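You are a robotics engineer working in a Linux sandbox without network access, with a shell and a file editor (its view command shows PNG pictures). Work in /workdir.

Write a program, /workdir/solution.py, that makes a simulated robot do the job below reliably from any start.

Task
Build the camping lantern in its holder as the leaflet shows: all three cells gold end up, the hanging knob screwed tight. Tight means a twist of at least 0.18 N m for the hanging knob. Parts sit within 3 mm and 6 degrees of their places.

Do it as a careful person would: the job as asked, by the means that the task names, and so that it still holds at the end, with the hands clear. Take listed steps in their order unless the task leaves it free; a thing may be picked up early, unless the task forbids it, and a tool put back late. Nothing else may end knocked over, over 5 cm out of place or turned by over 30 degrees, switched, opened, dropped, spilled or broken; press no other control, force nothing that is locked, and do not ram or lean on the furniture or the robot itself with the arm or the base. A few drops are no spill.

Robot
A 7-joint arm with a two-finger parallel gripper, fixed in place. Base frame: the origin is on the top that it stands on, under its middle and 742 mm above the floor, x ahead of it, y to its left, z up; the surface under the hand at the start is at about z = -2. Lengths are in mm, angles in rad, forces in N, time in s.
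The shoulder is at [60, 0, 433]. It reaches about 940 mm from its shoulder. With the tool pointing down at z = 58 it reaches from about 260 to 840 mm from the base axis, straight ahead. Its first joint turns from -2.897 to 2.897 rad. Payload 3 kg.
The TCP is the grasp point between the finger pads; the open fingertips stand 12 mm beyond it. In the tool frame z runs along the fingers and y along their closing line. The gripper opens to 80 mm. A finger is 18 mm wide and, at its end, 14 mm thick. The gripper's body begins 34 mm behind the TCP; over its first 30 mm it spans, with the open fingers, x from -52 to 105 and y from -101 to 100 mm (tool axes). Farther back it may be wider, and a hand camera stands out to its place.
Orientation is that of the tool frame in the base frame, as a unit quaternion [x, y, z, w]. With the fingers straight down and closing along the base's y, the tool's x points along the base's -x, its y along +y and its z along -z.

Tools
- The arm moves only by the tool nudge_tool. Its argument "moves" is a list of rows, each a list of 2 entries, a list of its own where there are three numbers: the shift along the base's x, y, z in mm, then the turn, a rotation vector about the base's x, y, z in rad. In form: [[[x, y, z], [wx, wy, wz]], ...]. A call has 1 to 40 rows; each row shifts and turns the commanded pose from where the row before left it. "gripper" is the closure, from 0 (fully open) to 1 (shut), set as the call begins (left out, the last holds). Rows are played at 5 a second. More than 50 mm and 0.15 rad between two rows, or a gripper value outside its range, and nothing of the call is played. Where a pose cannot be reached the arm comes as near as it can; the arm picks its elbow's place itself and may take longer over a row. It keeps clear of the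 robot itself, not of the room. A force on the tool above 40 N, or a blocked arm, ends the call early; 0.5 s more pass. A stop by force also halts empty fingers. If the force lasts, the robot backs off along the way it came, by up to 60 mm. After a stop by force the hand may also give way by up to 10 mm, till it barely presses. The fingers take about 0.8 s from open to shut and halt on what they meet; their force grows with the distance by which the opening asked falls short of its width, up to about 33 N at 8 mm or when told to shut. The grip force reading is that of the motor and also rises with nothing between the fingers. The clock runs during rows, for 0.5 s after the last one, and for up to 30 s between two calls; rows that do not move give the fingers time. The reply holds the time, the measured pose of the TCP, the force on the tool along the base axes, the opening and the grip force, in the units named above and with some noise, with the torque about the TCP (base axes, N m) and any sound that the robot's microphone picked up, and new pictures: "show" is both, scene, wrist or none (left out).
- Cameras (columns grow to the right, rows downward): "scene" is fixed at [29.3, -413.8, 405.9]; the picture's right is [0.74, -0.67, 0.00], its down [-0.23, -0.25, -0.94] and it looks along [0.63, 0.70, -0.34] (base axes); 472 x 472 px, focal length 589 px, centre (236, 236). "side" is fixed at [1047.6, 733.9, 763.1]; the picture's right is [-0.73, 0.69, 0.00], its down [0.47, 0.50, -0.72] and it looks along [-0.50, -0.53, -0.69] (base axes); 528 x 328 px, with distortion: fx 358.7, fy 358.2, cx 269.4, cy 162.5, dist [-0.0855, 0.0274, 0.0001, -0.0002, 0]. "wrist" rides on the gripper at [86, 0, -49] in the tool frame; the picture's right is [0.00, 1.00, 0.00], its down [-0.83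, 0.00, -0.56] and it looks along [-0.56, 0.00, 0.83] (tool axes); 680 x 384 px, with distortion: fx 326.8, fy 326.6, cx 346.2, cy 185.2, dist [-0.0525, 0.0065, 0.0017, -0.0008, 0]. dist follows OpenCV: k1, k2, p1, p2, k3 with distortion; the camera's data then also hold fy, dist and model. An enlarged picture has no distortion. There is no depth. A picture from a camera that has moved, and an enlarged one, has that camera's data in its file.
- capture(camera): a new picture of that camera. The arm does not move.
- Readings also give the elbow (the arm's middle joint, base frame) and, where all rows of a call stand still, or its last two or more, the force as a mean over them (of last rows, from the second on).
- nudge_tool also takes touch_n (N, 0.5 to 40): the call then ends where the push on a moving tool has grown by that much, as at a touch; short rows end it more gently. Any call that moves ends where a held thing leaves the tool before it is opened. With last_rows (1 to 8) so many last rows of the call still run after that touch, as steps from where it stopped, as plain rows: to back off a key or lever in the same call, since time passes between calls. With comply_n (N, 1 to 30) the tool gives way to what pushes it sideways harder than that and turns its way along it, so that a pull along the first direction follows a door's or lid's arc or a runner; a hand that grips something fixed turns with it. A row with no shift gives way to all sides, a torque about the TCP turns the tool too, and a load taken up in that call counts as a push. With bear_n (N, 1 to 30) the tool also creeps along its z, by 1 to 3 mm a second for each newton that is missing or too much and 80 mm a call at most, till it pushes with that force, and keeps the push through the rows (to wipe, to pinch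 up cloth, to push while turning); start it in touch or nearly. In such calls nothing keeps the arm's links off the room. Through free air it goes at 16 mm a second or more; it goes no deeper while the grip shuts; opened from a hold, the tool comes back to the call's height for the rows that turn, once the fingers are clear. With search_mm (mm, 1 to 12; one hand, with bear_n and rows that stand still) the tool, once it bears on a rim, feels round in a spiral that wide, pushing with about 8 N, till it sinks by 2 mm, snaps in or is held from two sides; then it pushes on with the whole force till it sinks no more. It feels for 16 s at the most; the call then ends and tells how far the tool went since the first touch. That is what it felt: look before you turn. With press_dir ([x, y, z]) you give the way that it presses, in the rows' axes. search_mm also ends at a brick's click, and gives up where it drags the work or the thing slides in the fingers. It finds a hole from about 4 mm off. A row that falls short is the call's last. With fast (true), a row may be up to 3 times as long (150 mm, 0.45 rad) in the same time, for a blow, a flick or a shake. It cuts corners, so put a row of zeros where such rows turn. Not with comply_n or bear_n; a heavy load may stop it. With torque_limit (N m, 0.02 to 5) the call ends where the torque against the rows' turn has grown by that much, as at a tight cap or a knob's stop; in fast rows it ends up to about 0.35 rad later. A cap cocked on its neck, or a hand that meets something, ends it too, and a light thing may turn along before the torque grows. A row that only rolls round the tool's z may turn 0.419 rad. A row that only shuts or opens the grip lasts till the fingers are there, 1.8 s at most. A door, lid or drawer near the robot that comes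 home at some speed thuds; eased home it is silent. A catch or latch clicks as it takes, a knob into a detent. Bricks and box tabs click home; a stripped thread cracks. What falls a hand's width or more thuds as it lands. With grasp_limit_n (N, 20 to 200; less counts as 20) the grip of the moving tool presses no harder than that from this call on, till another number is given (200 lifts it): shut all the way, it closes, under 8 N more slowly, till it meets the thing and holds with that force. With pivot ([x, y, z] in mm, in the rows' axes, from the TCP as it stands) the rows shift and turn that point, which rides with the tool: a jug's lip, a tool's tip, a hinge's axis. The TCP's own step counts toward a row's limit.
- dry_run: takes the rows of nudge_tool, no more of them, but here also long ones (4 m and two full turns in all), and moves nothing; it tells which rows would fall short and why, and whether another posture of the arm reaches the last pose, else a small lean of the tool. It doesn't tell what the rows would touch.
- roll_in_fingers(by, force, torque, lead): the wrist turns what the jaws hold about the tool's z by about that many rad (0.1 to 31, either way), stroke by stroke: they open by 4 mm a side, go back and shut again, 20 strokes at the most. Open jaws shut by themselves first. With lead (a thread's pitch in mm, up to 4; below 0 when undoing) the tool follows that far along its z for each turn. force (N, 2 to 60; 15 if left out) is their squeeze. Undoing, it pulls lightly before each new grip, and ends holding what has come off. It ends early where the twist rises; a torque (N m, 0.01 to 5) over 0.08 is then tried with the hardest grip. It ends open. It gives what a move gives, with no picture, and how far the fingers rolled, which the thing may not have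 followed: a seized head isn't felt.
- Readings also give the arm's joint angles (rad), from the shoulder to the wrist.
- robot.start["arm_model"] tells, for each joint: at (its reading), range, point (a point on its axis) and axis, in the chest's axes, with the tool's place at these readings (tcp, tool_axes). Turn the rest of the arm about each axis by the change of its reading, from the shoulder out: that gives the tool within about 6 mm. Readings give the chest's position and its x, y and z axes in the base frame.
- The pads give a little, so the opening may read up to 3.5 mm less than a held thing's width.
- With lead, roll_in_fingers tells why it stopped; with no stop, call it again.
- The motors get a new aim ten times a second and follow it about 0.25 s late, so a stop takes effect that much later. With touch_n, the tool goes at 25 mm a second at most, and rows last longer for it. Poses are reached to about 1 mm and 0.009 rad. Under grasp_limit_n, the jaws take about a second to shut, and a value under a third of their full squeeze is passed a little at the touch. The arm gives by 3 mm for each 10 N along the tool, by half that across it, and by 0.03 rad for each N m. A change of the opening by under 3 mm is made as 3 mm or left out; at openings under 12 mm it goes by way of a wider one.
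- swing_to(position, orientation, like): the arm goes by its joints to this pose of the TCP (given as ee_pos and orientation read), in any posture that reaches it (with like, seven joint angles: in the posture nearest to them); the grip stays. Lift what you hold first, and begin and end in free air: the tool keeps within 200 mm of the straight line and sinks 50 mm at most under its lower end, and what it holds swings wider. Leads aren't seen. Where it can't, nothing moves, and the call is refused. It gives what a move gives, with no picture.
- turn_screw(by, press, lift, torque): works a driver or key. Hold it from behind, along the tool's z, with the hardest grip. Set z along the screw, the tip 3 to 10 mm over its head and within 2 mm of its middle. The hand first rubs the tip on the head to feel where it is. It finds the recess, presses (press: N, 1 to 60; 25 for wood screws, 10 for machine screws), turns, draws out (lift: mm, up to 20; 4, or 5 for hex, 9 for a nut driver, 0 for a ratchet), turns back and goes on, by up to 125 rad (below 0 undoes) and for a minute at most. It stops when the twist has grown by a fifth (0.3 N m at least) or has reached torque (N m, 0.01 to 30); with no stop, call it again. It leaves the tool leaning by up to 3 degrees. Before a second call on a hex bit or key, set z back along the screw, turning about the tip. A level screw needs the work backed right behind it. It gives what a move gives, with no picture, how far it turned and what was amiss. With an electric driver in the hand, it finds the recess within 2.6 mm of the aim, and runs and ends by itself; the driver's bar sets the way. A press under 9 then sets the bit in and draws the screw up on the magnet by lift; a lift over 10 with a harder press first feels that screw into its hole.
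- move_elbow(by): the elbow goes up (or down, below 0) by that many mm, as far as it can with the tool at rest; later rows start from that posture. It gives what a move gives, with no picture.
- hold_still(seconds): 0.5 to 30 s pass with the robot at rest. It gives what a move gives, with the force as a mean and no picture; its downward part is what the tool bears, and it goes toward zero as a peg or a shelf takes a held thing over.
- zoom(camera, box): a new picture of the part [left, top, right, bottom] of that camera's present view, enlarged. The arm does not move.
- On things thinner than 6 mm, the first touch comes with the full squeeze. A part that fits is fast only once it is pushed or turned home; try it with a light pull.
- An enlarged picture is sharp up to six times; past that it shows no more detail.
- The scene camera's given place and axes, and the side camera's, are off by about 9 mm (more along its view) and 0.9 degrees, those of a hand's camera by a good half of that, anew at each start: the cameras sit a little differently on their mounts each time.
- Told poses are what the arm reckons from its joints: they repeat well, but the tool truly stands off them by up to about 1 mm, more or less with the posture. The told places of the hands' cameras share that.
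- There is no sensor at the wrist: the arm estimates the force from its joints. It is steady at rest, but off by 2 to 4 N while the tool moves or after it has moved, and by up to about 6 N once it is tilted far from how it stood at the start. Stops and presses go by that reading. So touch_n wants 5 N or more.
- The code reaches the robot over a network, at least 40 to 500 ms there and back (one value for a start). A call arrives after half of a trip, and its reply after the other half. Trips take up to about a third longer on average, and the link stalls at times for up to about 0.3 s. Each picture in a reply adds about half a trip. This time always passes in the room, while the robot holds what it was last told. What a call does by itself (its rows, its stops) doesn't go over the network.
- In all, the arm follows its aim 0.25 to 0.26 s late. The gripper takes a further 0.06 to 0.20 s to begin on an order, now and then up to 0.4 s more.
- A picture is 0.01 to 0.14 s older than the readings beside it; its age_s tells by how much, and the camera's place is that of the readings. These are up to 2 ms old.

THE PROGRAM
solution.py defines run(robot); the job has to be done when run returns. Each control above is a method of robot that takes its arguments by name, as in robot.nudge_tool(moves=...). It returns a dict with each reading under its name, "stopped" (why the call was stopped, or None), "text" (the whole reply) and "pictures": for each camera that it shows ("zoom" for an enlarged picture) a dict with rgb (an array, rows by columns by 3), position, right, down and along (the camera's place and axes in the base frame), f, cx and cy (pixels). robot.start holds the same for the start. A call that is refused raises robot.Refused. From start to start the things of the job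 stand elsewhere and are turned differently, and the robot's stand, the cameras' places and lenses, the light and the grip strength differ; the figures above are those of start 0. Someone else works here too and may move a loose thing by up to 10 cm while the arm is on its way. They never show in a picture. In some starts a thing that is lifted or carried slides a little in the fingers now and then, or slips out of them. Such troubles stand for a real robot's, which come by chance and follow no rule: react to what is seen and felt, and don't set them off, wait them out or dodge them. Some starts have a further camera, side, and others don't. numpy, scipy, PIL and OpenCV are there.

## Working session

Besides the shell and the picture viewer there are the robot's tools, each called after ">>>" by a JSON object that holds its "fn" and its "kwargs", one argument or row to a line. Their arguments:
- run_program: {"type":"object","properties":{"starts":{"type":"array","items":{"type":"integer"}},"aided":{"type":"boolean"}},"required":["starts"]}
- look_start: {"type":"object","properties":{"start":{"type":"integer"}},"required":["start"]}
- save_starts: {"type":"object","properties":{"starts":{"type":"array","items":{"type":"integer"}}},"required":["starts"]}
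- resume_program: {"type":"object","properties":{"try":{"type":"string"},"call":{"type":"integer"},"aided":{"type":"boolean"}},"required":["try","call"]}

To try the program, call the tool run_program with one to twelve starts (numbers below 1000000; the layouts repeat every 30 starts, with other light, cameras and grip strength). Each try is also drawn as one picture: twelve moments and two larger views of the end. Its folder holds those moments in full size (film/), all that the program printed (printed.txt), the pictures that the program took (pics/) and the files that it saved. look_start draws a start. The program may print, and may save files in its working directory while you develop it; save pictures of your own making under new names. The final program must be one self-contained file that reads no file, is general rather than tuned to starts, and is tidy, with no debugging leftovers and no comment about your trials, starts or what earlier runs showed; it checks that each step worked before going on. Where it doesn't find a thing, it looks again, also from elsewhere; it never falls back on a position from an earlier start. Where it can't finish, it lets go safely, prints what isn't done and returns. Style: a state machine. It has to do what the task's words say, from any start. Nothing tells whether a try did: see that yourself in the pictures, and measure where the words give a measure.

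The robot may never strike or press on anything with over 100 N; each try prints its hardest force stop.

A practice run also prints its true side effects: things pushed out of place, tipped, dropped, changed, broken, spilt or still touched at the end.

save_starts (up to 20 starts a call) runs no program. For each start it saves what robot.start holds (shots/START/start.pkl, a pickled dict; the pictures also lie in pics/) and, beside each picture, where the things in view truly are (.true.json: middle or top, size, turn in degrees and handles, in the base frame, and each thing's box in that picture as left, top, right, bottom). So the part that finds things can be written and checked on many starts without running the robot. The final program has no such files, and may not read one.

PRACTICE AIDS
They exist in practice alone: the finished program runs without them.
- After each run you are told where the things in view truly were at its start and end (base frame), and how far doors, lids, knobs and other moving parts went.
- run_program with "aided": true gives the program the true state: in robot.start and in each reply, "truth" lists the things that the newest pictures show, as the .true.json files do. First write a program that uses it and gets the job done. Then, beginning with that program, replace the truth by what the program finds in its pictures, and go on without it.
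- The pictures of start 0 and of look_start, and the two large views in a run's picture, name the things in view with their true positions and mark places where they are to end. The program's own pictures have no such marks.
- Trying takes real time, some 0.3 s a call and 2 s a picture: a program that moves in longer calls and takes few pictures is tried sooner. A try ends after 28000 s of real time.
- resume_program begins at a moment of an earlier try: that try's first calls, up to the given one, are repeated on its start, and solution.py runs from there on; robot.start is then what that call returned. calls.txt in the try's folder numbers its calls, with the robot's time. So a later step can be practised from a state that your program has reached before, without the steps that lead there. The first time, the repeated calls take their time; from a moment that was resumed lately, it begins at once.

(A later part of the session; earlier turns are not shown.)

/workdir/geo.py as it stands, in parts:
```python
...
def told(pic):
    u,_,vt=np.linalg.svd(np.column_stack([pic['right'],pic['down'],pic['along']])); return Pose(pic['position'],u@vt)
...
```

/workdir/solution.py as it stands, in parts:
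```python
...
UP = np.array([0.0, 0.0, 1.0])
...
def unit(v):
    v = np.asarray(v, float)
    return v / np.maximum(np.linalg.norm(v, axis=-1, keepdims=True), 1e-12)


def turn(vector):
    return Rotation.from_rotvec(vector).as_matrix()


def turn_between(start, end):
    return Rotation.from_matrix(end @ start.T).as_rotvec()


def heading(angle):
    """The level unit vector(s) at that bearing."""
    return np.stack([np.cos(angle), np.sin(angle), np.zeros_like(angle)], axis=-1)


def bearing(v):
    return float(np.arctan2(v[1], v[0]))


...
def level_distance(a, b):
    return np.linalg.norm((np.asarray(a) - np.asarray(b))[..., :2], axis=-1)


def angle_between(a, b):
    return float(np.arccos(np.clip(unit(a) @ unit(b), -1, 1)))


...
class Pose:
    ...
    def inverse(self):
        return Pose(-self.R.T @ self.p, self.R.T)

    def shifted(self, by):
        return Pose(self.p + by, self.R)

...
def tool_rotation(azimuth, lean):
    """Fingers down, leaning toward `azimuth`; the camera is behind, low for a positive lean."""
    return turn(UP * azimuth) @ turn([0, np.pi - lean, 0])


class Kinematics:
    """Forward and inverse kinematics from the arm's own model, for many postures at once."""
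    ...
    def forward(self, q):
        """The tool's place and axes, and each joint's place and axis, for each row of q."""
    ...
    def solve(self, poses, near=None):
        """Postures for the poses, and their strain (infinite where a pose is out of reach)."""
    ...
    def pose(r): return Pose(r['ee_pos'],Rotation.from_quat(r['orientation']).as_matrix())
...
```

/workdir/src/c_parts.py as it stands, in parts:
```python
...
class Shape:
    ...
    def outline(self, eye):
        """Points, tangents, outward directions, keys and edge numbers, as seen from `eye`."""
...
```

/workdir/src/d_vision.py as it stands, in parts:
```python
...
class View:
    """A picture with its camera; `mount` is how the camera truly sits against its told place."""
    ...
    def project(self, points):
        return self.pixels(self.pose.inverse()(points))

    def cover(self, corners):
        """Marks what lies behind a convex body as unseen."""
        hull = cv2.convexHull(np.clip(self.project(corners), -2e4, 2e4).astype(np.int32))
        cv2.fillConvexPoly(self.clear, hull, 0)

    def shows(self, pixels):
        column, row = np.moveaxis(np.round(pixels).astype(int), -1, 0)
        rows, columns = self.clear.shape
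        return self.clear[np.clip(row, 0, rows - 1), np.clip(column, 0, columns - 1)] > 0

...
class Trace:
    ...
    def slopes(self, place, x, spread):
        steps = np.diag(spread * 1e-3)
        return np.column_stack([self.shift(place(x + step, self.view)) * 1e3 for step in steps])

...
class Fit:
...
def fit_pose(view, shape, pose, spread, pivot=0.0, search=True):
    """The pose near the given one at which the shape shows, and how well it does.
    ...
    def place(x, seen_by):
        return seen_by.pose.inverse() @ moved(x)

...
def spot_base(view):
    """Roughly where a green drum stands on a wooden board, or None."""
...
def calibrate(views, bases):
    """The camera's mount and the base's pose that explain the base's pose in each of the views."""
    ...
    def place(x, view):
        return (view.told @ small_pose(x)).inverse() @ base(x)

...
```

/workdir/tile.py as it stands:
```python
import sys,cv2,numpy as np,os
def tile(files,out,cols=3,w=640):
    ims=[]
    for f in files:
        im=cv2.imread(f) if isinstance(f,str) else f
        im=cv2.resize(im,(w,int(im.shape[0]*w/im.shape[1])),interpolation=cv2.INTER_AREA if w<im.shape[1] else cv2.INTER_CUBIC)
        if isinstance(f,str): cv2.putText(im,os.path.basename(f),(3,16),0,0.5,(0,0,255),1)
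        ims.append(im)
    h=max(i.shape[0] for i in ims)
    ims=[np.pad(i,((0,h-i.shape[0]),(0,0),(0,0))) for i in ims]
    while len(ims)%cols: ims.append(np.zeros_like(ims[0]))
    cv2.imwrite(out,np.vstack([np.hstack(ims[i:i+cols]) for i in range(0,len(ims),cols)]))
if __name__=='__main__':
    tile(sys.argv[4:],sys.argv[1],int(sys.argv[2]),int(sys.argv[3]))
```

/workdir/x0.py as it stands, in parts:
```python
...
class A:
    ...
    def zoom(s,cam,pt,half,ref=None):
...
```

View /tmp/a.png

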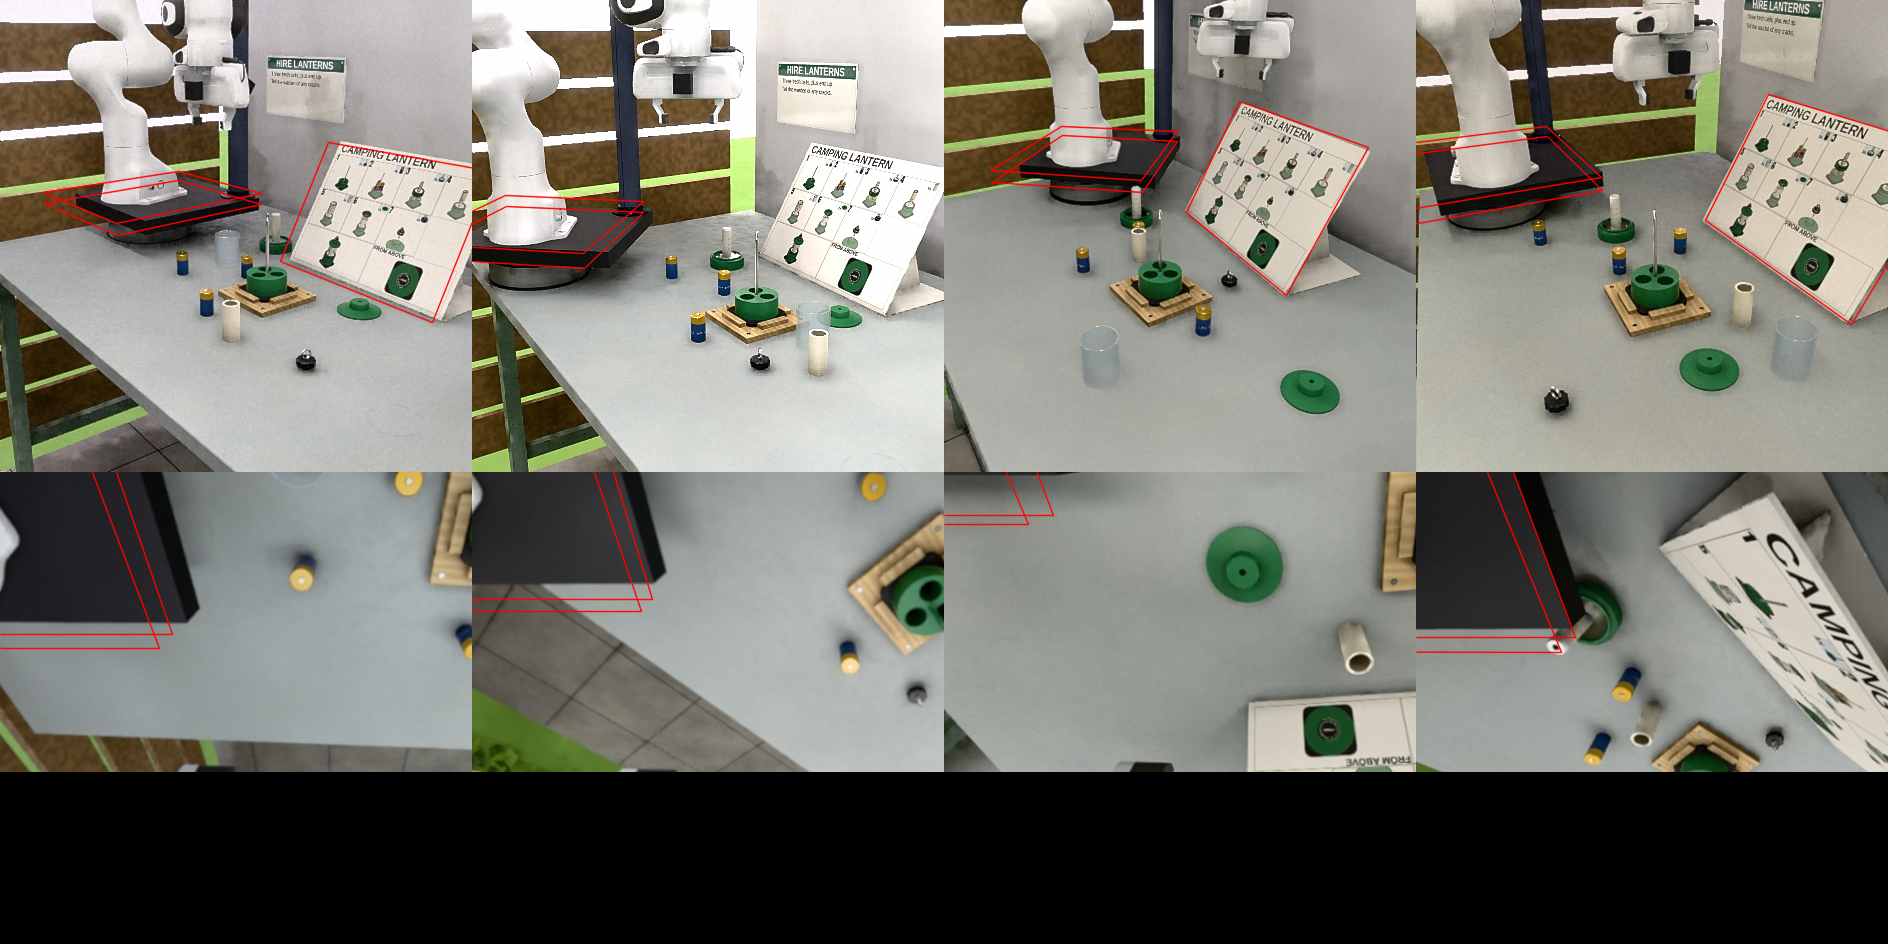

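```bash
cd /workdir
cat > src/f_room.py <<'E'
# ---------------------------------------------------------------- what the hand must keep clear of

PAD_MIDDLE = 3.0        # beyond the TCP
FULL_GAP = 80.0


def box_points(low, high, pitch):
    """Points all over the surface of a box."""
    steps = [np.linspace(a, b, int(np.ceil(abs(b - a) / pitch)) + 1) for a, b in zip(low, high)]
    points = np.stack(np.meshgrid(*steps), axis=-1).reshape(-1, 3)
    return points[(np.isclose(points, low) | np.isclose(points, high)).any(axis=1)]


def finger_pieces(gap, pitch, margin=0.0):
    """The pad, the slanted shank and the root of each finger, as points in the tool frame."""
    pad = box_points([-9 - margin, -margin, -6 - margin], [9 + margin, 14 + margin, 12 + margin], pitch)
    shank = box_points([-10 - margin, 7 - margin, -24], [10 + margin, 15 + margin, -6], pitch)
    shank[:, 1] -= 0.62 * (shank[:, 2] + 6)
    root = box_points([-11 - margin, 17 - margin, -36], [11 + margin, 27 + margin, -24], pitch)
    return [(piece + [0, gap / 2, 0]) * [1, side, 1] for piece in (pad, shank, root) for side in (1, -1)]


HAND = np.vstack([
    box_points([-21, -102, -60], [21, 102, -34], 9),
    box_points([-31, -104, -125], [31, 104, -60], 16),
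    box_points([-45, -100, -170], [45, 100, -125], 30),
    box_points([-42, -42, -260], [42, 42, -100], 30),
    box_points([-52, -19, -86], [-25, 19, -45], 6),
    Pose([97, 0, -68], turn([0, -0.6, 0]))(box_points([-14, -17, -14], [14, 17, 14], 7)),
    Pose([58, 0, -91], turn([0, -0.4, 0]))(box_points([-33, -6, -6], [33, 6, 6], 9)),
])


def outside(*excess):
    """The signed distance from a body, given by how much points exceed it in each direction."""
    excess = np.stack(excess)
    return np.linalg.norm(np.maximum(excess, 0), axis=0) + np.minimum(excess.max(axis=0), 0)


@dataclass
class Post:
    """An upright cylinder that reaches down without end."""
    centre: np.ndarray
    radius: float
    top: float

    def distance(self, points):
        return outside(level_distance(points, self.centre) - self.radius, points[..., 2] - self.top)


@dataclass
class Block:
    pose: Pose
    half: tuple

    def distance(self, points):
        return outside(*np.moveaxis(np.abs(self.pose.inverse()(points)) - self.half, -1, 0))


def robot_bodies(shoulder):
    """The robot's own plate, column and mast."""
    return [Block(Pose([-70, 0, 85]), (230, 212, 17)), Post(shoulder, 95, shoulder[2] + 110),
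            Post(np.array([-230, 150, 0]), 60, 2000)]


def leaflet_bodies(leaflet):
    """The leaning leaflet, with a margin, and the wall behind it."""
    return [Block(leaflet @ Pose([0, 15, 108], turn([-0.494, 0, 0])), (222, 58, 160)),
            Block(leaflet @ Pose([0, 220, 0]), (420, 100, 1500))]


def distance_to(bodies, points):
    return np.min([body.distance(points) for body in bodies], axis=0)


def hand_clearance(bodies, poses, gap):
    points = np.vstack([HAND] + finger_pieces(gap, 6))
    return np.array([distance_to(bodies, pose(points)).min() for pose in poses])


def link_clearance(bodies, kinematics, postures):
    """How far the forearm and the wrist stay from the bodies."""
    joints = kinematics.forward(postures)[2]
    forearm = np.linspace(joints[:, 3], joints[:, 5], 5, axis=1)
    return distance_to(bodies, np.hstack([forearm, joints[:, 6:]])).min(axis=1) - 75


E
cat > src/g_arm.py <<'E'
# ---------------------------------------------------------------- the arm

class Trouble(Exception):
    """A step did not go as planned."""


def line(start, goal, step, swing=0.13):
    """Evenly spaced poses from just after `start` to `goal`."""
    shift, twist = goal.p - start.p, turn_between(start.R, goal.R)
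    count = int(np.ceil(max(np.linalg.norm(shift) / step, np.linalg.norm(twist) / swing, 1)))
    return [Pose(start.p + shift * k / count, turn(twist * k / count) @ start.R) for k in range(1, count + 1)]


def azimuth_and_lean(R):
    azimuth = np.arctan2(-R[..., 0, 1], R[..., 1, 1])
    return azimuth, np.arctan2((R[..., 2] * heading(azimuth)).sum(axis=-1), -R[..., 2, 2])


class Arm:
    """The robot's controls in absolute poses, and the hand's camera."""

    def __init__(self, robot):
        self.robot = robot
        self.kinematics = Kinematics(robot.start)
        self.read(robot.start)
        self.aim = self.pose
        self.lens = View(robot.start["pictures"]["wrist"])
        self.told_camera = self.pose.inverse() @ self.lens.told
        self.mount = Pose(np.zeros(3))

    def read(self, reply):
        self.pose = Pose(reply["ee_pos"], Rotation.from_quat(reply["orientation"]).as_matrix())
        self.joints = np.array(reply["joint angles"])
        self.force, self.torque = np.array(reply["ft_force"]), np.array(reply["torque"])
        self.gap, self.stopped = reply["finger_gap"], reply["stopped"]

    def follow(self, poses, **options):
        """Plays the poses as rows; False if something stopped the arm before the last."""
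        for first in range(0, len(poses), 40):
            path = [self.aim] + poses[first:first + 40]
            rows = [[(b.p - a.p).tolist(), turn_between(a.R, b.R).tolist()] for a, b in zip(path, path[1:])]
            self.read(self.robot.nudge_tool(moves=rows, **options))
            self.aim = path[-1]
            if self.stopped:
                passed = [pose for a, b in zip(path, path[1:]) for pose in [a] + line(a, b, 0.3, 0.01)]
                self.aim = min(passed, key=self.miss)
            if "bear_n" in options or self.miss(self.aim) > 12:
                self.aim = self.pose
            if self.stopped or self.miss(path[-1]) > 12:
                return False
        return True

    def miss(self, pose):
        return np.linalg.norm(pose.p - self.pose.p) + 70 * np.linalg.norm(pose.R - self.pose.R)

    def move(self, goal, step=40.0):
        """Goes straight to the goal through free air."""
        if not self.follow(line(self.aim, goal, step)):
            raise Trouble(f"a move ended early ({self.stopped})")

    def feel(self, goal, force=6.0, step=3.0):
        """Goes slowly toward the goal; True if it got there without a touch."""
        return self.follow(line(self.aim, goal, step), touch_n=force)

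    def set_gap(self, gap):
        self.follow([self.aim] * 2, gripper=float(np.clip(1 - gap / FULL_GAP, 0, 1)))

    def raised(self, pose, height):
        """The pose at that height or higher, and not too near the robot's column."""
        away = (pose.p - self.kinematics.shoulder) * [1, 1, 0]
        push = max(0.0, 310 - np.linalg.norm(away)) * unit(away)
        return pose.shifted(push + max(0.0, height - pose.p[2]) * UP)

    def travel(self, goal, posture, height):
        """Goes to the goal by way of that height, and arrives in about that posture."""
        start, end = self.raised(self.aim, height), self.raised(goal, height)
        posture = self.kinematics.solve([end], posture[None])[0][0]
        turning = self.kinematics.forward(np.linspace(self.joints, posture, 40))[1]
        azimuths, leans = azimuth_and_lean(np.array([start.R, *turning, end.R]))
        azimuths = np.unwrap(azimuths)
        count = int(max(np.linalg.norm(end.p - start.p) / 38,
                        np.hypot(azimuths[-1] - azimuths[0], leans[-1] - leans[0]) / 0.12)) + 2
        stations = np.linspace([*start.p, azimuths[0], leans[0]], [*end.p, azimuths[-1], leans[-1]], count)
        route = [self.raised(Pose(s[:3], tool_rotation(s[3], s[4])), height) for s in stations]
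        if np.linalg.norm(start.p - self.aim.p) > 1:
            self.move(start)
        gap = self.gap
        self.follow([pose for a, b in zip([self.aim] + route[1:], route[1:]) for pose in line(a, b, 48, 0.145)])
        if abs(self.gap - gap) > 5 or "force" in (self.stopped or ""):
            raise Trouble(f"the way was broken off ({self.stopped})")
        self.settle(end, posture)
        if np.linalg.norm(goal.p - end.p) > 1:
            self.move(goal)

    def settle(self, pose, posture):
        """Brings the elbow back to the planned posture, from which long moves let it drift."""
        try:
            self.read(self.robot.swing_to(position=pose.p.tolist(), like=posture.tolist(),
                                          orientation=Rotation.from_matrix(pose.R).as_quat().tolist()))
        except self.robot.Refused:
            pass
        self.aim = pose if self.miss(pose) < 6 else self.pose
        if self.aim is not pose:
            raise Trouble("the arm did not get to its place")

    def looking(self, target, azimuth, slant, distance):
        """The tool's pose that aims the camera at the target, slanting toward that azimuth."""
        along = self.told_camera.axis
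        R = tool_rotation(azimuth, slant - angle_between(along, UP))
        return Pose(target - R @ self.told_camera(distance * UP), R)

    def picture(self, points=None):
        """The hand camera's view, enlarged to the given points, with the fingers marked unseen."""
        size = np.array(self.lens.rgb.shape[1::-1])
        low, high = np.zeros(2), size
        if points is not None:
            pixels = self.lens.pixels((self.pose @ self.told_camera @ self.mount).inverse()(points))
            low = np.clip(pixels.min(axis=0), 0, size - 40)
            high = np.clip(pixels.max(axis=0), low + 40, size)
        reply = self.robot.zoom(camera="wrist", box=[int(v) for v in (*low, *high)])
        view = View(reply["pictures"]["zoom"], self.mount)
        self.pose = view.told @ self.told_camera.inverse()
        for piece in finger_pieces(self.gap, 100, margin=1.0):
            view.cover(self.pose(piece))
        return view


E
cat > x_survey.py <<'E'
def run(robot):
    import pickle,time
    np.set_printoptions(suppress=True,precision=2,linewidth=200)
    arm=Arm(robot); K=arm.kinematics
    bodies=robot_bodies(K.shoulder)
    def go(poses,costs):
        q,c=K.solve(poses); c=c+np.array(costs)+0.03*((q-arm.joints)**2).sum(1)
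        c[hand_clearance(bodies,poses,80)<30]=np.inf
        k=int(np.argmin(c)); arm.travel(poses[k],q[k],300); print('go',k,c[k],arm.pose.p,q[k],arm.joints)
    def around(c,r,h): return box_points(c-[r,r,0],c+[r,r,h],999)
    b=spot_base(View(robot.start['pictures']['scene']))
    az=bearing(b-K.shoulder)
    C=[(a,s) for a in(0,np.pi/2,-np.pi/2) for s in (0.1,0.25,0.4)]
    go([arm.looking(b,az+a,s,430) for a,s in C],[4*s*s for a,s in C])
    b=spot_base(arm.picture())
    v=arm.picture(around(b+50*UP,60,0))
    fits=[fit_pose(v,BASE,Pose(b,turn(UP*y)),[16,16,20,0,0,0.3]) for y in np.arange(4)*np.pi/6]
    base,fit=max(fits,key=lambda f:f[1].match); print(b,base.p,[round(f[1].match,2) for f in fits])
    views=[v];bases=[base]
    for a,s,d,side in [(-np.pi/2,0.3,300,110),(0,0.65,380,0),(np.pi/2,0.3,300,-110),(np.pi,0.55,360,0),(np.pi,0.1,270,0)]:
        t=base.p+BASE_HEIGHT*UP
        go([arm.looking(t+side*heading(az+a+np.pi/2),az+a+da,s,d) for da in(0,-0.4,0.4)],[0,.3,.3])
        v=arm.picture(around(t,52,0))
        seen,fit=fit_pose(v,BASE,base,[14,14,14,0,0,0.05]); print(seen.p,fit)
        views.append(v);bases.append(seen)
    arm.mount,base,fit=calibrate(views,bases); print('CAL',fit.x[:3],fit.x[3:6]*1000,base.p,np.degrees(bearing(base.R[:,0])),fit.match)
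    wide=[]
    for r in (0,270,-250):
        t=base.p+r*heading(az)
        C=[(a,s) for a in(0,np.pi) for s in (-0.45,-0.3,-0.15,0,0.15,0.3,0.45)]
        go([arm.looking(t,az+a,s,490) for a,s in C],[4*s*s for a,s in C])
        wide.append(arm.picture())
    def pack(v): return dict(rgb=v.rgb.astype(np.uint8),f=v.f,cx=v.centre[0]+.5,cy=v.centre[1]+.5,position=v.told.p,right=v.told.R[:,0],down=v.told.R[:,1],along=v.told.R[:,2],clear=v.clear)
    pickle.dump(dict(cal=[pack(v) for v in views],wide=[pack(v) for v in wide],mount=fit.x[:6],base=(base.p,base.R),truth=robot.start.get('truth')),open('data.pkl','wb'))
    print('.'*3000)
E
cat src/*.py x_survey.py > solution.py
```

```text
(no output)
```

>>> {"fn": "run_program", "kwargs": {
  "starts": [0,11],
  "aided": true
}}

```text
start 0: the program ran to its end; ended at 45 s after 34 calls; force stops 0; side effects: none; picture: runs/007_start0/film.png
truly, at the start (base frame, mm): large cell middle [377.0, 231.0, 23.0], turned -133.0 degrees; large cell middle [693.0, 408.0, 23.0], turned -146.0 degrees; large cell middle [786.0, 293.0, 23.0], turned 38.0 degrees; lamp deck middle [819.0, 400.0, 43.0], turned -56.0 degrees; diffuser tube middle [586.0, 15.0, 31.0], turned -30.0 degrees; lantern globe middle [710.0, 133.0, 33.0], turned 168.0 degrees; lantern hood middle [462.0, -50.0, 8.0], turned 159.0 degrees; hanging knob middle [325.0, 154.0, 15.0], turned -39.0 degrees; lantern base middle [602.0, 216.0, 91.0], turned -140.0 degrees
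truly, at the end (base frame, mm): large cell middle [377.0, 231.0, 23.0], turned -133.0 degrees; large cell middle [693.0, 408.0, 23.0], turned -146.0 degrees; large cell middle [786.0, 293.0, 23.0], turned 38.0 degrees; lamp deck middle [819.0, 400.0, 43.0], turned -56.0 degrees; diffuser tube middle [586.0, 15.0, 31.0], turned -30.0 degrees; lantern globe middle [710.0, 133.0, 33.0], turned 168.0 degrees; lantern hood middle [462.0, -50.0, 8.0], turned 159.0 degrees; hanging knob middle [325.0, 154.0, 15.0], turned -39.0 degrees; lantern base middle [602.0, 216.0, 91.0], turned -140.0 degrees
....................................................................................................................................................................................................................................................................................................................................................................................................................................................................................................................................................................................................................................................................................................................................................................................................................................................................................................................................................................................................................................................................................................................................................................................................................................................................................................................................................................................................................................................................................................................................................................................................................................................................................................................................................................................................................................................................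...............................................................................................................................................................................................................................................................................................................................................................................................................................................................................................................................................................................................................................................................................................................................

start 11: the program ran to its end; ended at 45 s after 35 calls; force stops 0; side effects: none; picture: runs/007_start11/film.png
truly, at the start (base frame, mm): large cell middle [571.0, 393.0, 15.0], turned 143.0 degrees; large cell middle [421.0, 129.0, 15.0], turned 55.0 degrees; large cell middle [285.0, 210.0, 15.0], turned 156.0 degrees; lamp deck middle [181.0, 178.0, 36.0], turned -45.0 degrees; diffuser tube middle [354.0, 228.0, 24.0], turned 139.0 degrees; lantern globe middle [702.0, 258.0, 25.0], turned 2.0 degrees; lantern hood middle [677.0, 564.0, 0.0], turned -156.0 degrees; hanging knob middle [417.0, 424.0, 7.0], turned -151.0 degrees; lantern leaflet middle [212.0, 483.0, 123.0], turned 36.0 degrees
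truly, at the end (base frame, mm): large cell middle [571.0, 393.0, 15.0], turned 143.0 degrees; large cell middle [421.0, 129.0, 15.0], turned 55.0 degrees; large cell middle [285.0, 210.0, 15.0], turned 156.0 degrees; lamp deck middle [181.0, 178.0, 36.0], turned -45.0 degrees; diffuser tube middle [354.0, 228.0, 24.0], turned 139.0 degrees; lantern globe middle [702.0, 258.0, 25.0], turned 2.0 degrees; lantern hood middle [677.0, 564.0, 0.0], turned -156.0 degrees; hanging knob middle [417.0, 424.0, 7.0], turned -151.0 degrees; lantern base middle [480.0, 300.0, 84.0], turned 46.0 degrees; lantern leaflet middle [212.0, 483.0, 123.0], turned 36.0 degrees
.....................................................................................................................................................................................................................................................................................................................................................................................................................................................................................................................................................................................................................................................................................................................................................................................................................................................................................................................................................................................................................................................................................................................................................................................................................................................................................................................................................................................................................................................................................................................................................................................................................................................................................................................................................................................................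..............................................................................................................................................................................................................................................................................................................................................................................................................................................................................................................................................................................................................................................................................................................................................................................................
```

```bash
cd /workdir; grep -hv '\.\.\.\.' runs/007*/printed.txt runs/008*/printed.txt | sed 's/np.float64//g' | cut -c1-190
```

```text
go 0 0.1068129985416513 [603.  213.5 343.7] [0.37 0.51 0.   1.54 0.   1.59 0.  ] [ 0.37  0.51  0.    1.54 -0.    1.6   0.  ]
[605. 215.   0.] [602.23 213.84   8.89] [(1.0), (1.0), (0.47), (0.47)]
go 0 0.08821585826047326 [696.6 274.  276.8] [0.31 0.62 0.04 1.59 0.34 0.97 1.34] [0.32 0.62 0.03 1.59 0.34 0.97 1.34]
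[599.42 217.92   6.69] Fit(x=array([-2.06,  4.51, -2.2 , -0.  ]), match=(0.9822222222222222), weakest=(0.84), seen=1.0)
go 0 0.10909213112237773 [470.2 161.6 319.9] [ 0.38 -0.17  0.    2.6  -0.    0.66  0.  ] [ 0.3  -0.17  0.07  2.6   0.02  0.66 -0.01]
[597.39 212.2    5.77] Fit(x=array([-5.05, -0.78, -3.12,  0.  ]), match=(0.9821428571428571), weakest=(0.8518518518518519), seen=1.0)
go 0 0.12767824813219777 [712.3 234.  277.7] [ 0.44  0.62 -0.04  1.59 -0.34  0.97 -1.34] [ 0.4   0.62  0.01  1.59 -0.37  0.98 -1.32]
[604.03 213.9    7.69] Fit(x=array([ 1.78, -0.25, -1.2 ,  0.  ]), match=(0.9681818181818181), weakest=(0.875), seen=1.0)
go 0 0.10391190805184669 [700.  252.1 316.3] [ 0.37  0.51 -0.    1.66 -0.    0.92 -3.14] [ 0.34  0.52  0.04  1.66 -0.03  0.93 -3.12]
[606.27 217.84   6.33] Fit(x=array([ 4.67,  3.24, -2.56,  0.  ]), match=(0.9867256637168141), weakest=(0.9230769230769231), seen=1.0)
go 0 0.16589545873555794 [579.5 204.7 247.5] [ 0.38  0.28 -0.    2.49  0.   -0.12 -3.14] [ 0.37  0.28 -0.01  2.49 -0.12 -0.13 -3.04]
[602.43 216.66   8.63] Fit(x=array([ 0.69,  2.75, -0.26, -0.  ]), match=(0.99609375), weakest=(0.9791666666666666), seen=1.0)
CAL [2.06 1.76 4.94] [  5.16  -2.71 -20.62] [602.04 215.17   3.78] 11.124185662166676 0.5693848354792561
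go 10 0.008197733206166154 [562.  199.3 404.6] [ 0.38 -0.15  0.    2.56 -0.01  0.13 -3.13] [ 0.41 -0.15 -0.04  2.56 -0.02  0.13 -3.12]
go 10 0.05492802389464973 [813.4 297.7 404.3] [ 0.38  0.6  -0.    1.49 -0.    0.45 -3.14] [ 0.37  0.6   0.    1.49 -0.    0.45 -3.14]
go 3 0.36810221156391126 [409.2 139.7 404.4] [ 0.38 -0.1  -0.    2.22  0.    1.62  0.  ] [ 0.39 -0.1  -0.01  2.23  0.    1.62  0.  ]
go 6 0.14088571032933098 [509.7 297.2 343.6] [0.44 0.13 0.01 2.16 0.58 1.02 1.07] [0.43 0.13 0.02 2.15 0.58 1.02 1.07]
[480. 295.   0.] [478.97 296.16  -6.93] [(1.0), (0.49), (1.0), (1.0)]
go 0 0.03275520860060767 [557.8 375.4 262.5] [0.56 0.44 0.03 1.92 0.39 0.82 1.28] [0.55 0.44 0.04 1.92 0.39 0.81 1.28]
[478.88 296.7   -6.82] Fit(x=array([-0.44,  0.32,  0.11, -0.  ]), match=(0.9615384615384616), weakest=(0.8958333333333334), seen=1.0)
go 0 0.1028057219243597 [362.4 215.8 304.4] [ 0.62 -0.34  0.    2.82 -0.    0.61  0.02] [ 0.62 -0.34  0.    2.82 -0.01  0.61  0.02]
[482.37 298.88  -6.07] Fit(x=array([ 0.54,  4.32,  0.86, -0.  ]), match=(0.9954954954954955), weakest=(0.9629629629629629), seen=1.0)
go 0 0.12281749737573083 [582.8 340.5 261.4] [ 0.67  0.45 -0.03  1.91 -0.39  0.83 -1.26] [ 0.65  0.45 -0.01  1.91 -0.4   0.83 -1.25]
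[480.63 303.42  -8.33] Fit(x=array([-3.87,  6.36, -1.4 ,  0.  ]), match=(0.990990990990991), weakest=(0.92), seen=1.0)
go 0 0.11114660200468952 [565.  356.4 300.3] [ 0.61  0.34 -0.    1.98 -0.    0.78 -3.13] [ 0.57  0.34  0.05  1.98 -0.02  0.78 -3.12]
[476.55 301.8   -6.92] Fit(x=array([-5.66,  2.35,  0.01, -0.  ]), match=(0.9866071428571429), weakest=(0.8846153846153846), seen=1.0)
go 0 0.4709112951494382 [458.1 282.9 231.6] [ 0.65  0.2  -0.02  2.71  0.04 -0.27 -3.15] [ 1.13  0.26 -0.66  2.65 -0.73 -0.29 -2.46]
[476.08 301.26  -7.62] Fit(x=array([-5.62,  1.64, -0.69,  0.  ]), match=(1.0), weakest=(1.0), seen=1.0)
CAL [-0.44  0.32  1.43] [3.51 2.27 0.46] [476.59 301.39  -9.04] -44.19910649080505 0.4049469964664311
go 10 0.06135653972109828 [440.6 277.5 391.5] [ 0.61 -0.33  0.02  2.79 -0.07  0.09 -3.05] [ 0.66 -0.33 -0.06  2.79 -0.17  0.09 -2.97]
go 10 0.045887298463198355 [663.7 430.4 391.7] [ 0.62  0.41 -0.    1.84 -0.03  0.3  -3.1 ] [ 0.59  0.41  0.03  1.84 -0.07  0.3  -3.07]
go 3 0.3628960843025268 [306.7 183.8 391.8] [ 0.63 -0.3  -0.    2.46  0.02  1.57  0.02] [ 0.62 -0.3   0.01  2.46  0.02  1.57  0.02]grep: runs/008*/printed.txt: No such file or directory
```

```bash
cd /workdir && python3 - <<'E'
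s=open('src/d_vision.py').read()
s=s.replace("""        steps = np.diag(spread * 1e-3)
        return np.column_stack([self.shift(place(x + step, self.view)) * 1e3 for step in steps])""","""        \"\"\"How far each point moves outward when one of x grows by its spread.\"\"\"
        shifts = [self.shift(place(x + step, self.view)) for step in np.diag(spread / 1000)]
        return 1000 * (shifts - self.shift(place(x, self.view))).T""")
open('src/d_vision.py','w').write(s)
s=open('x_survey.py').read()
s=s.replace("    print('.'*3000)\n","").replace("    import pickle,time\n","    import pickle,time,builtins\n    LOG=open('log.txt','w')\n    def print(*a): builtins.print(*a,file=LOG,flush=True)\n").replace("(np.pi,0.1,270,0)","(0,0.2,270,0)").replace("[(-np.pi/2,0.3,300,110),(0,0.65,380,0),(np.pi/2,0.3,300,-110),(np.pi,0.55,360,0),(0,0.2,270,0)]","[(-np.pi/2,0.3,300,110),(0,0.65,380,0),(0,0.2,270,0),(np.pi/2,0.3,300,-110),(np.pi,0.55,360,0)]")
open('x_survey.py','w').write(s)
E
cat > lib.py <<'E'
import os; os.environ['OMP_NUM_THREADS']='1'; os.environ['OPENBLAS_NUM_THREADS']='1'
import pickle,json,glob,re,sys,time
for f in sorted(glob.glob('/workdir/src/*.py')): exec(compile(open(f).read(),f,'exec'))
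from tile import tile
np.set_printoptions(suppress=True,precision=2,linewidth=200,legacy='1.25')
def unpack(p,mount=None):
    v=View(p,mount); v.clear=p['clear'].copy(); return v
NAMES={'large cell':CELL,'lamp deck':DECK,'diffuser tube':DIFFUSER,'lantern globe':GLOBE,'lantern hood':HOOD,'hanging knob':KNOB}
def draw(im,v,shape,pose,c=(0,0,255)):
    P=shape.outline((pose.inverse()@v.pose).p)[0]; uv=v.project(pose(P))
    for u in uv[v.shows(uv)]: cv2.circle(im,tuple(np.round(u*16).astype(int).tolist()),10,c,-1,cv2.LINE_AA,4)
    return im
def bgr(v): return v.rgb[:,:,::-1].astype(np.uint8).copy()
E
cat > t_cal.py <<'E'
from lib import *
for f in sorted(glob.glob(sys.argv[1])):
    d=pickle.load(open(f,'rb')); views=[unpack(p) for p in d['cal']]; b=Pose(*d['base'])
    t0=time.time()
    F=[fit_pose(v,BASE,b,[14,14,14,0,0,0.05]) for v in views]
    m,b,fit=calibrate(views,[f[0] for f in F])
    t=[t for t in d['truth'] if t['name']=='lantern base']
    print(f[5:-9],fit.x[:3],fit.x[3:6]*1000,b.p-[*t[0]['centre'][:2],t[0]['foot_top_z'][0]-12] if t else b.p,'%.2f %.2f'%(fit.match,min(f[1].match for f in F)),'%.1fs'%(time.time()-t0),
      np.abs([fit_pose(unpack(p,m),BASE,b,[2,2,2,0,0,0.02],search=False)[0].p-b.p for p in d['cal']]).max(0))
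E
python3 t_cal.py 'runs/007*/data.pkl'; cat src/*.py x_survey.py > solution.py
```

```text
007_start0 [ 2.24  1.01 10.66] [ 4.76 -2.94 -9.1 ] [ 0.13 -0.91 -0.82] 0.98 0.97 0.3s [0.56 0.28 0.87]
007_start11 [ 1.95 -1.2   1.81] [5.39 2.53 5.78] [479.66 300.49  -9.82] 0.99 0.96 0.3s [0.33 0.23 0.76]
```

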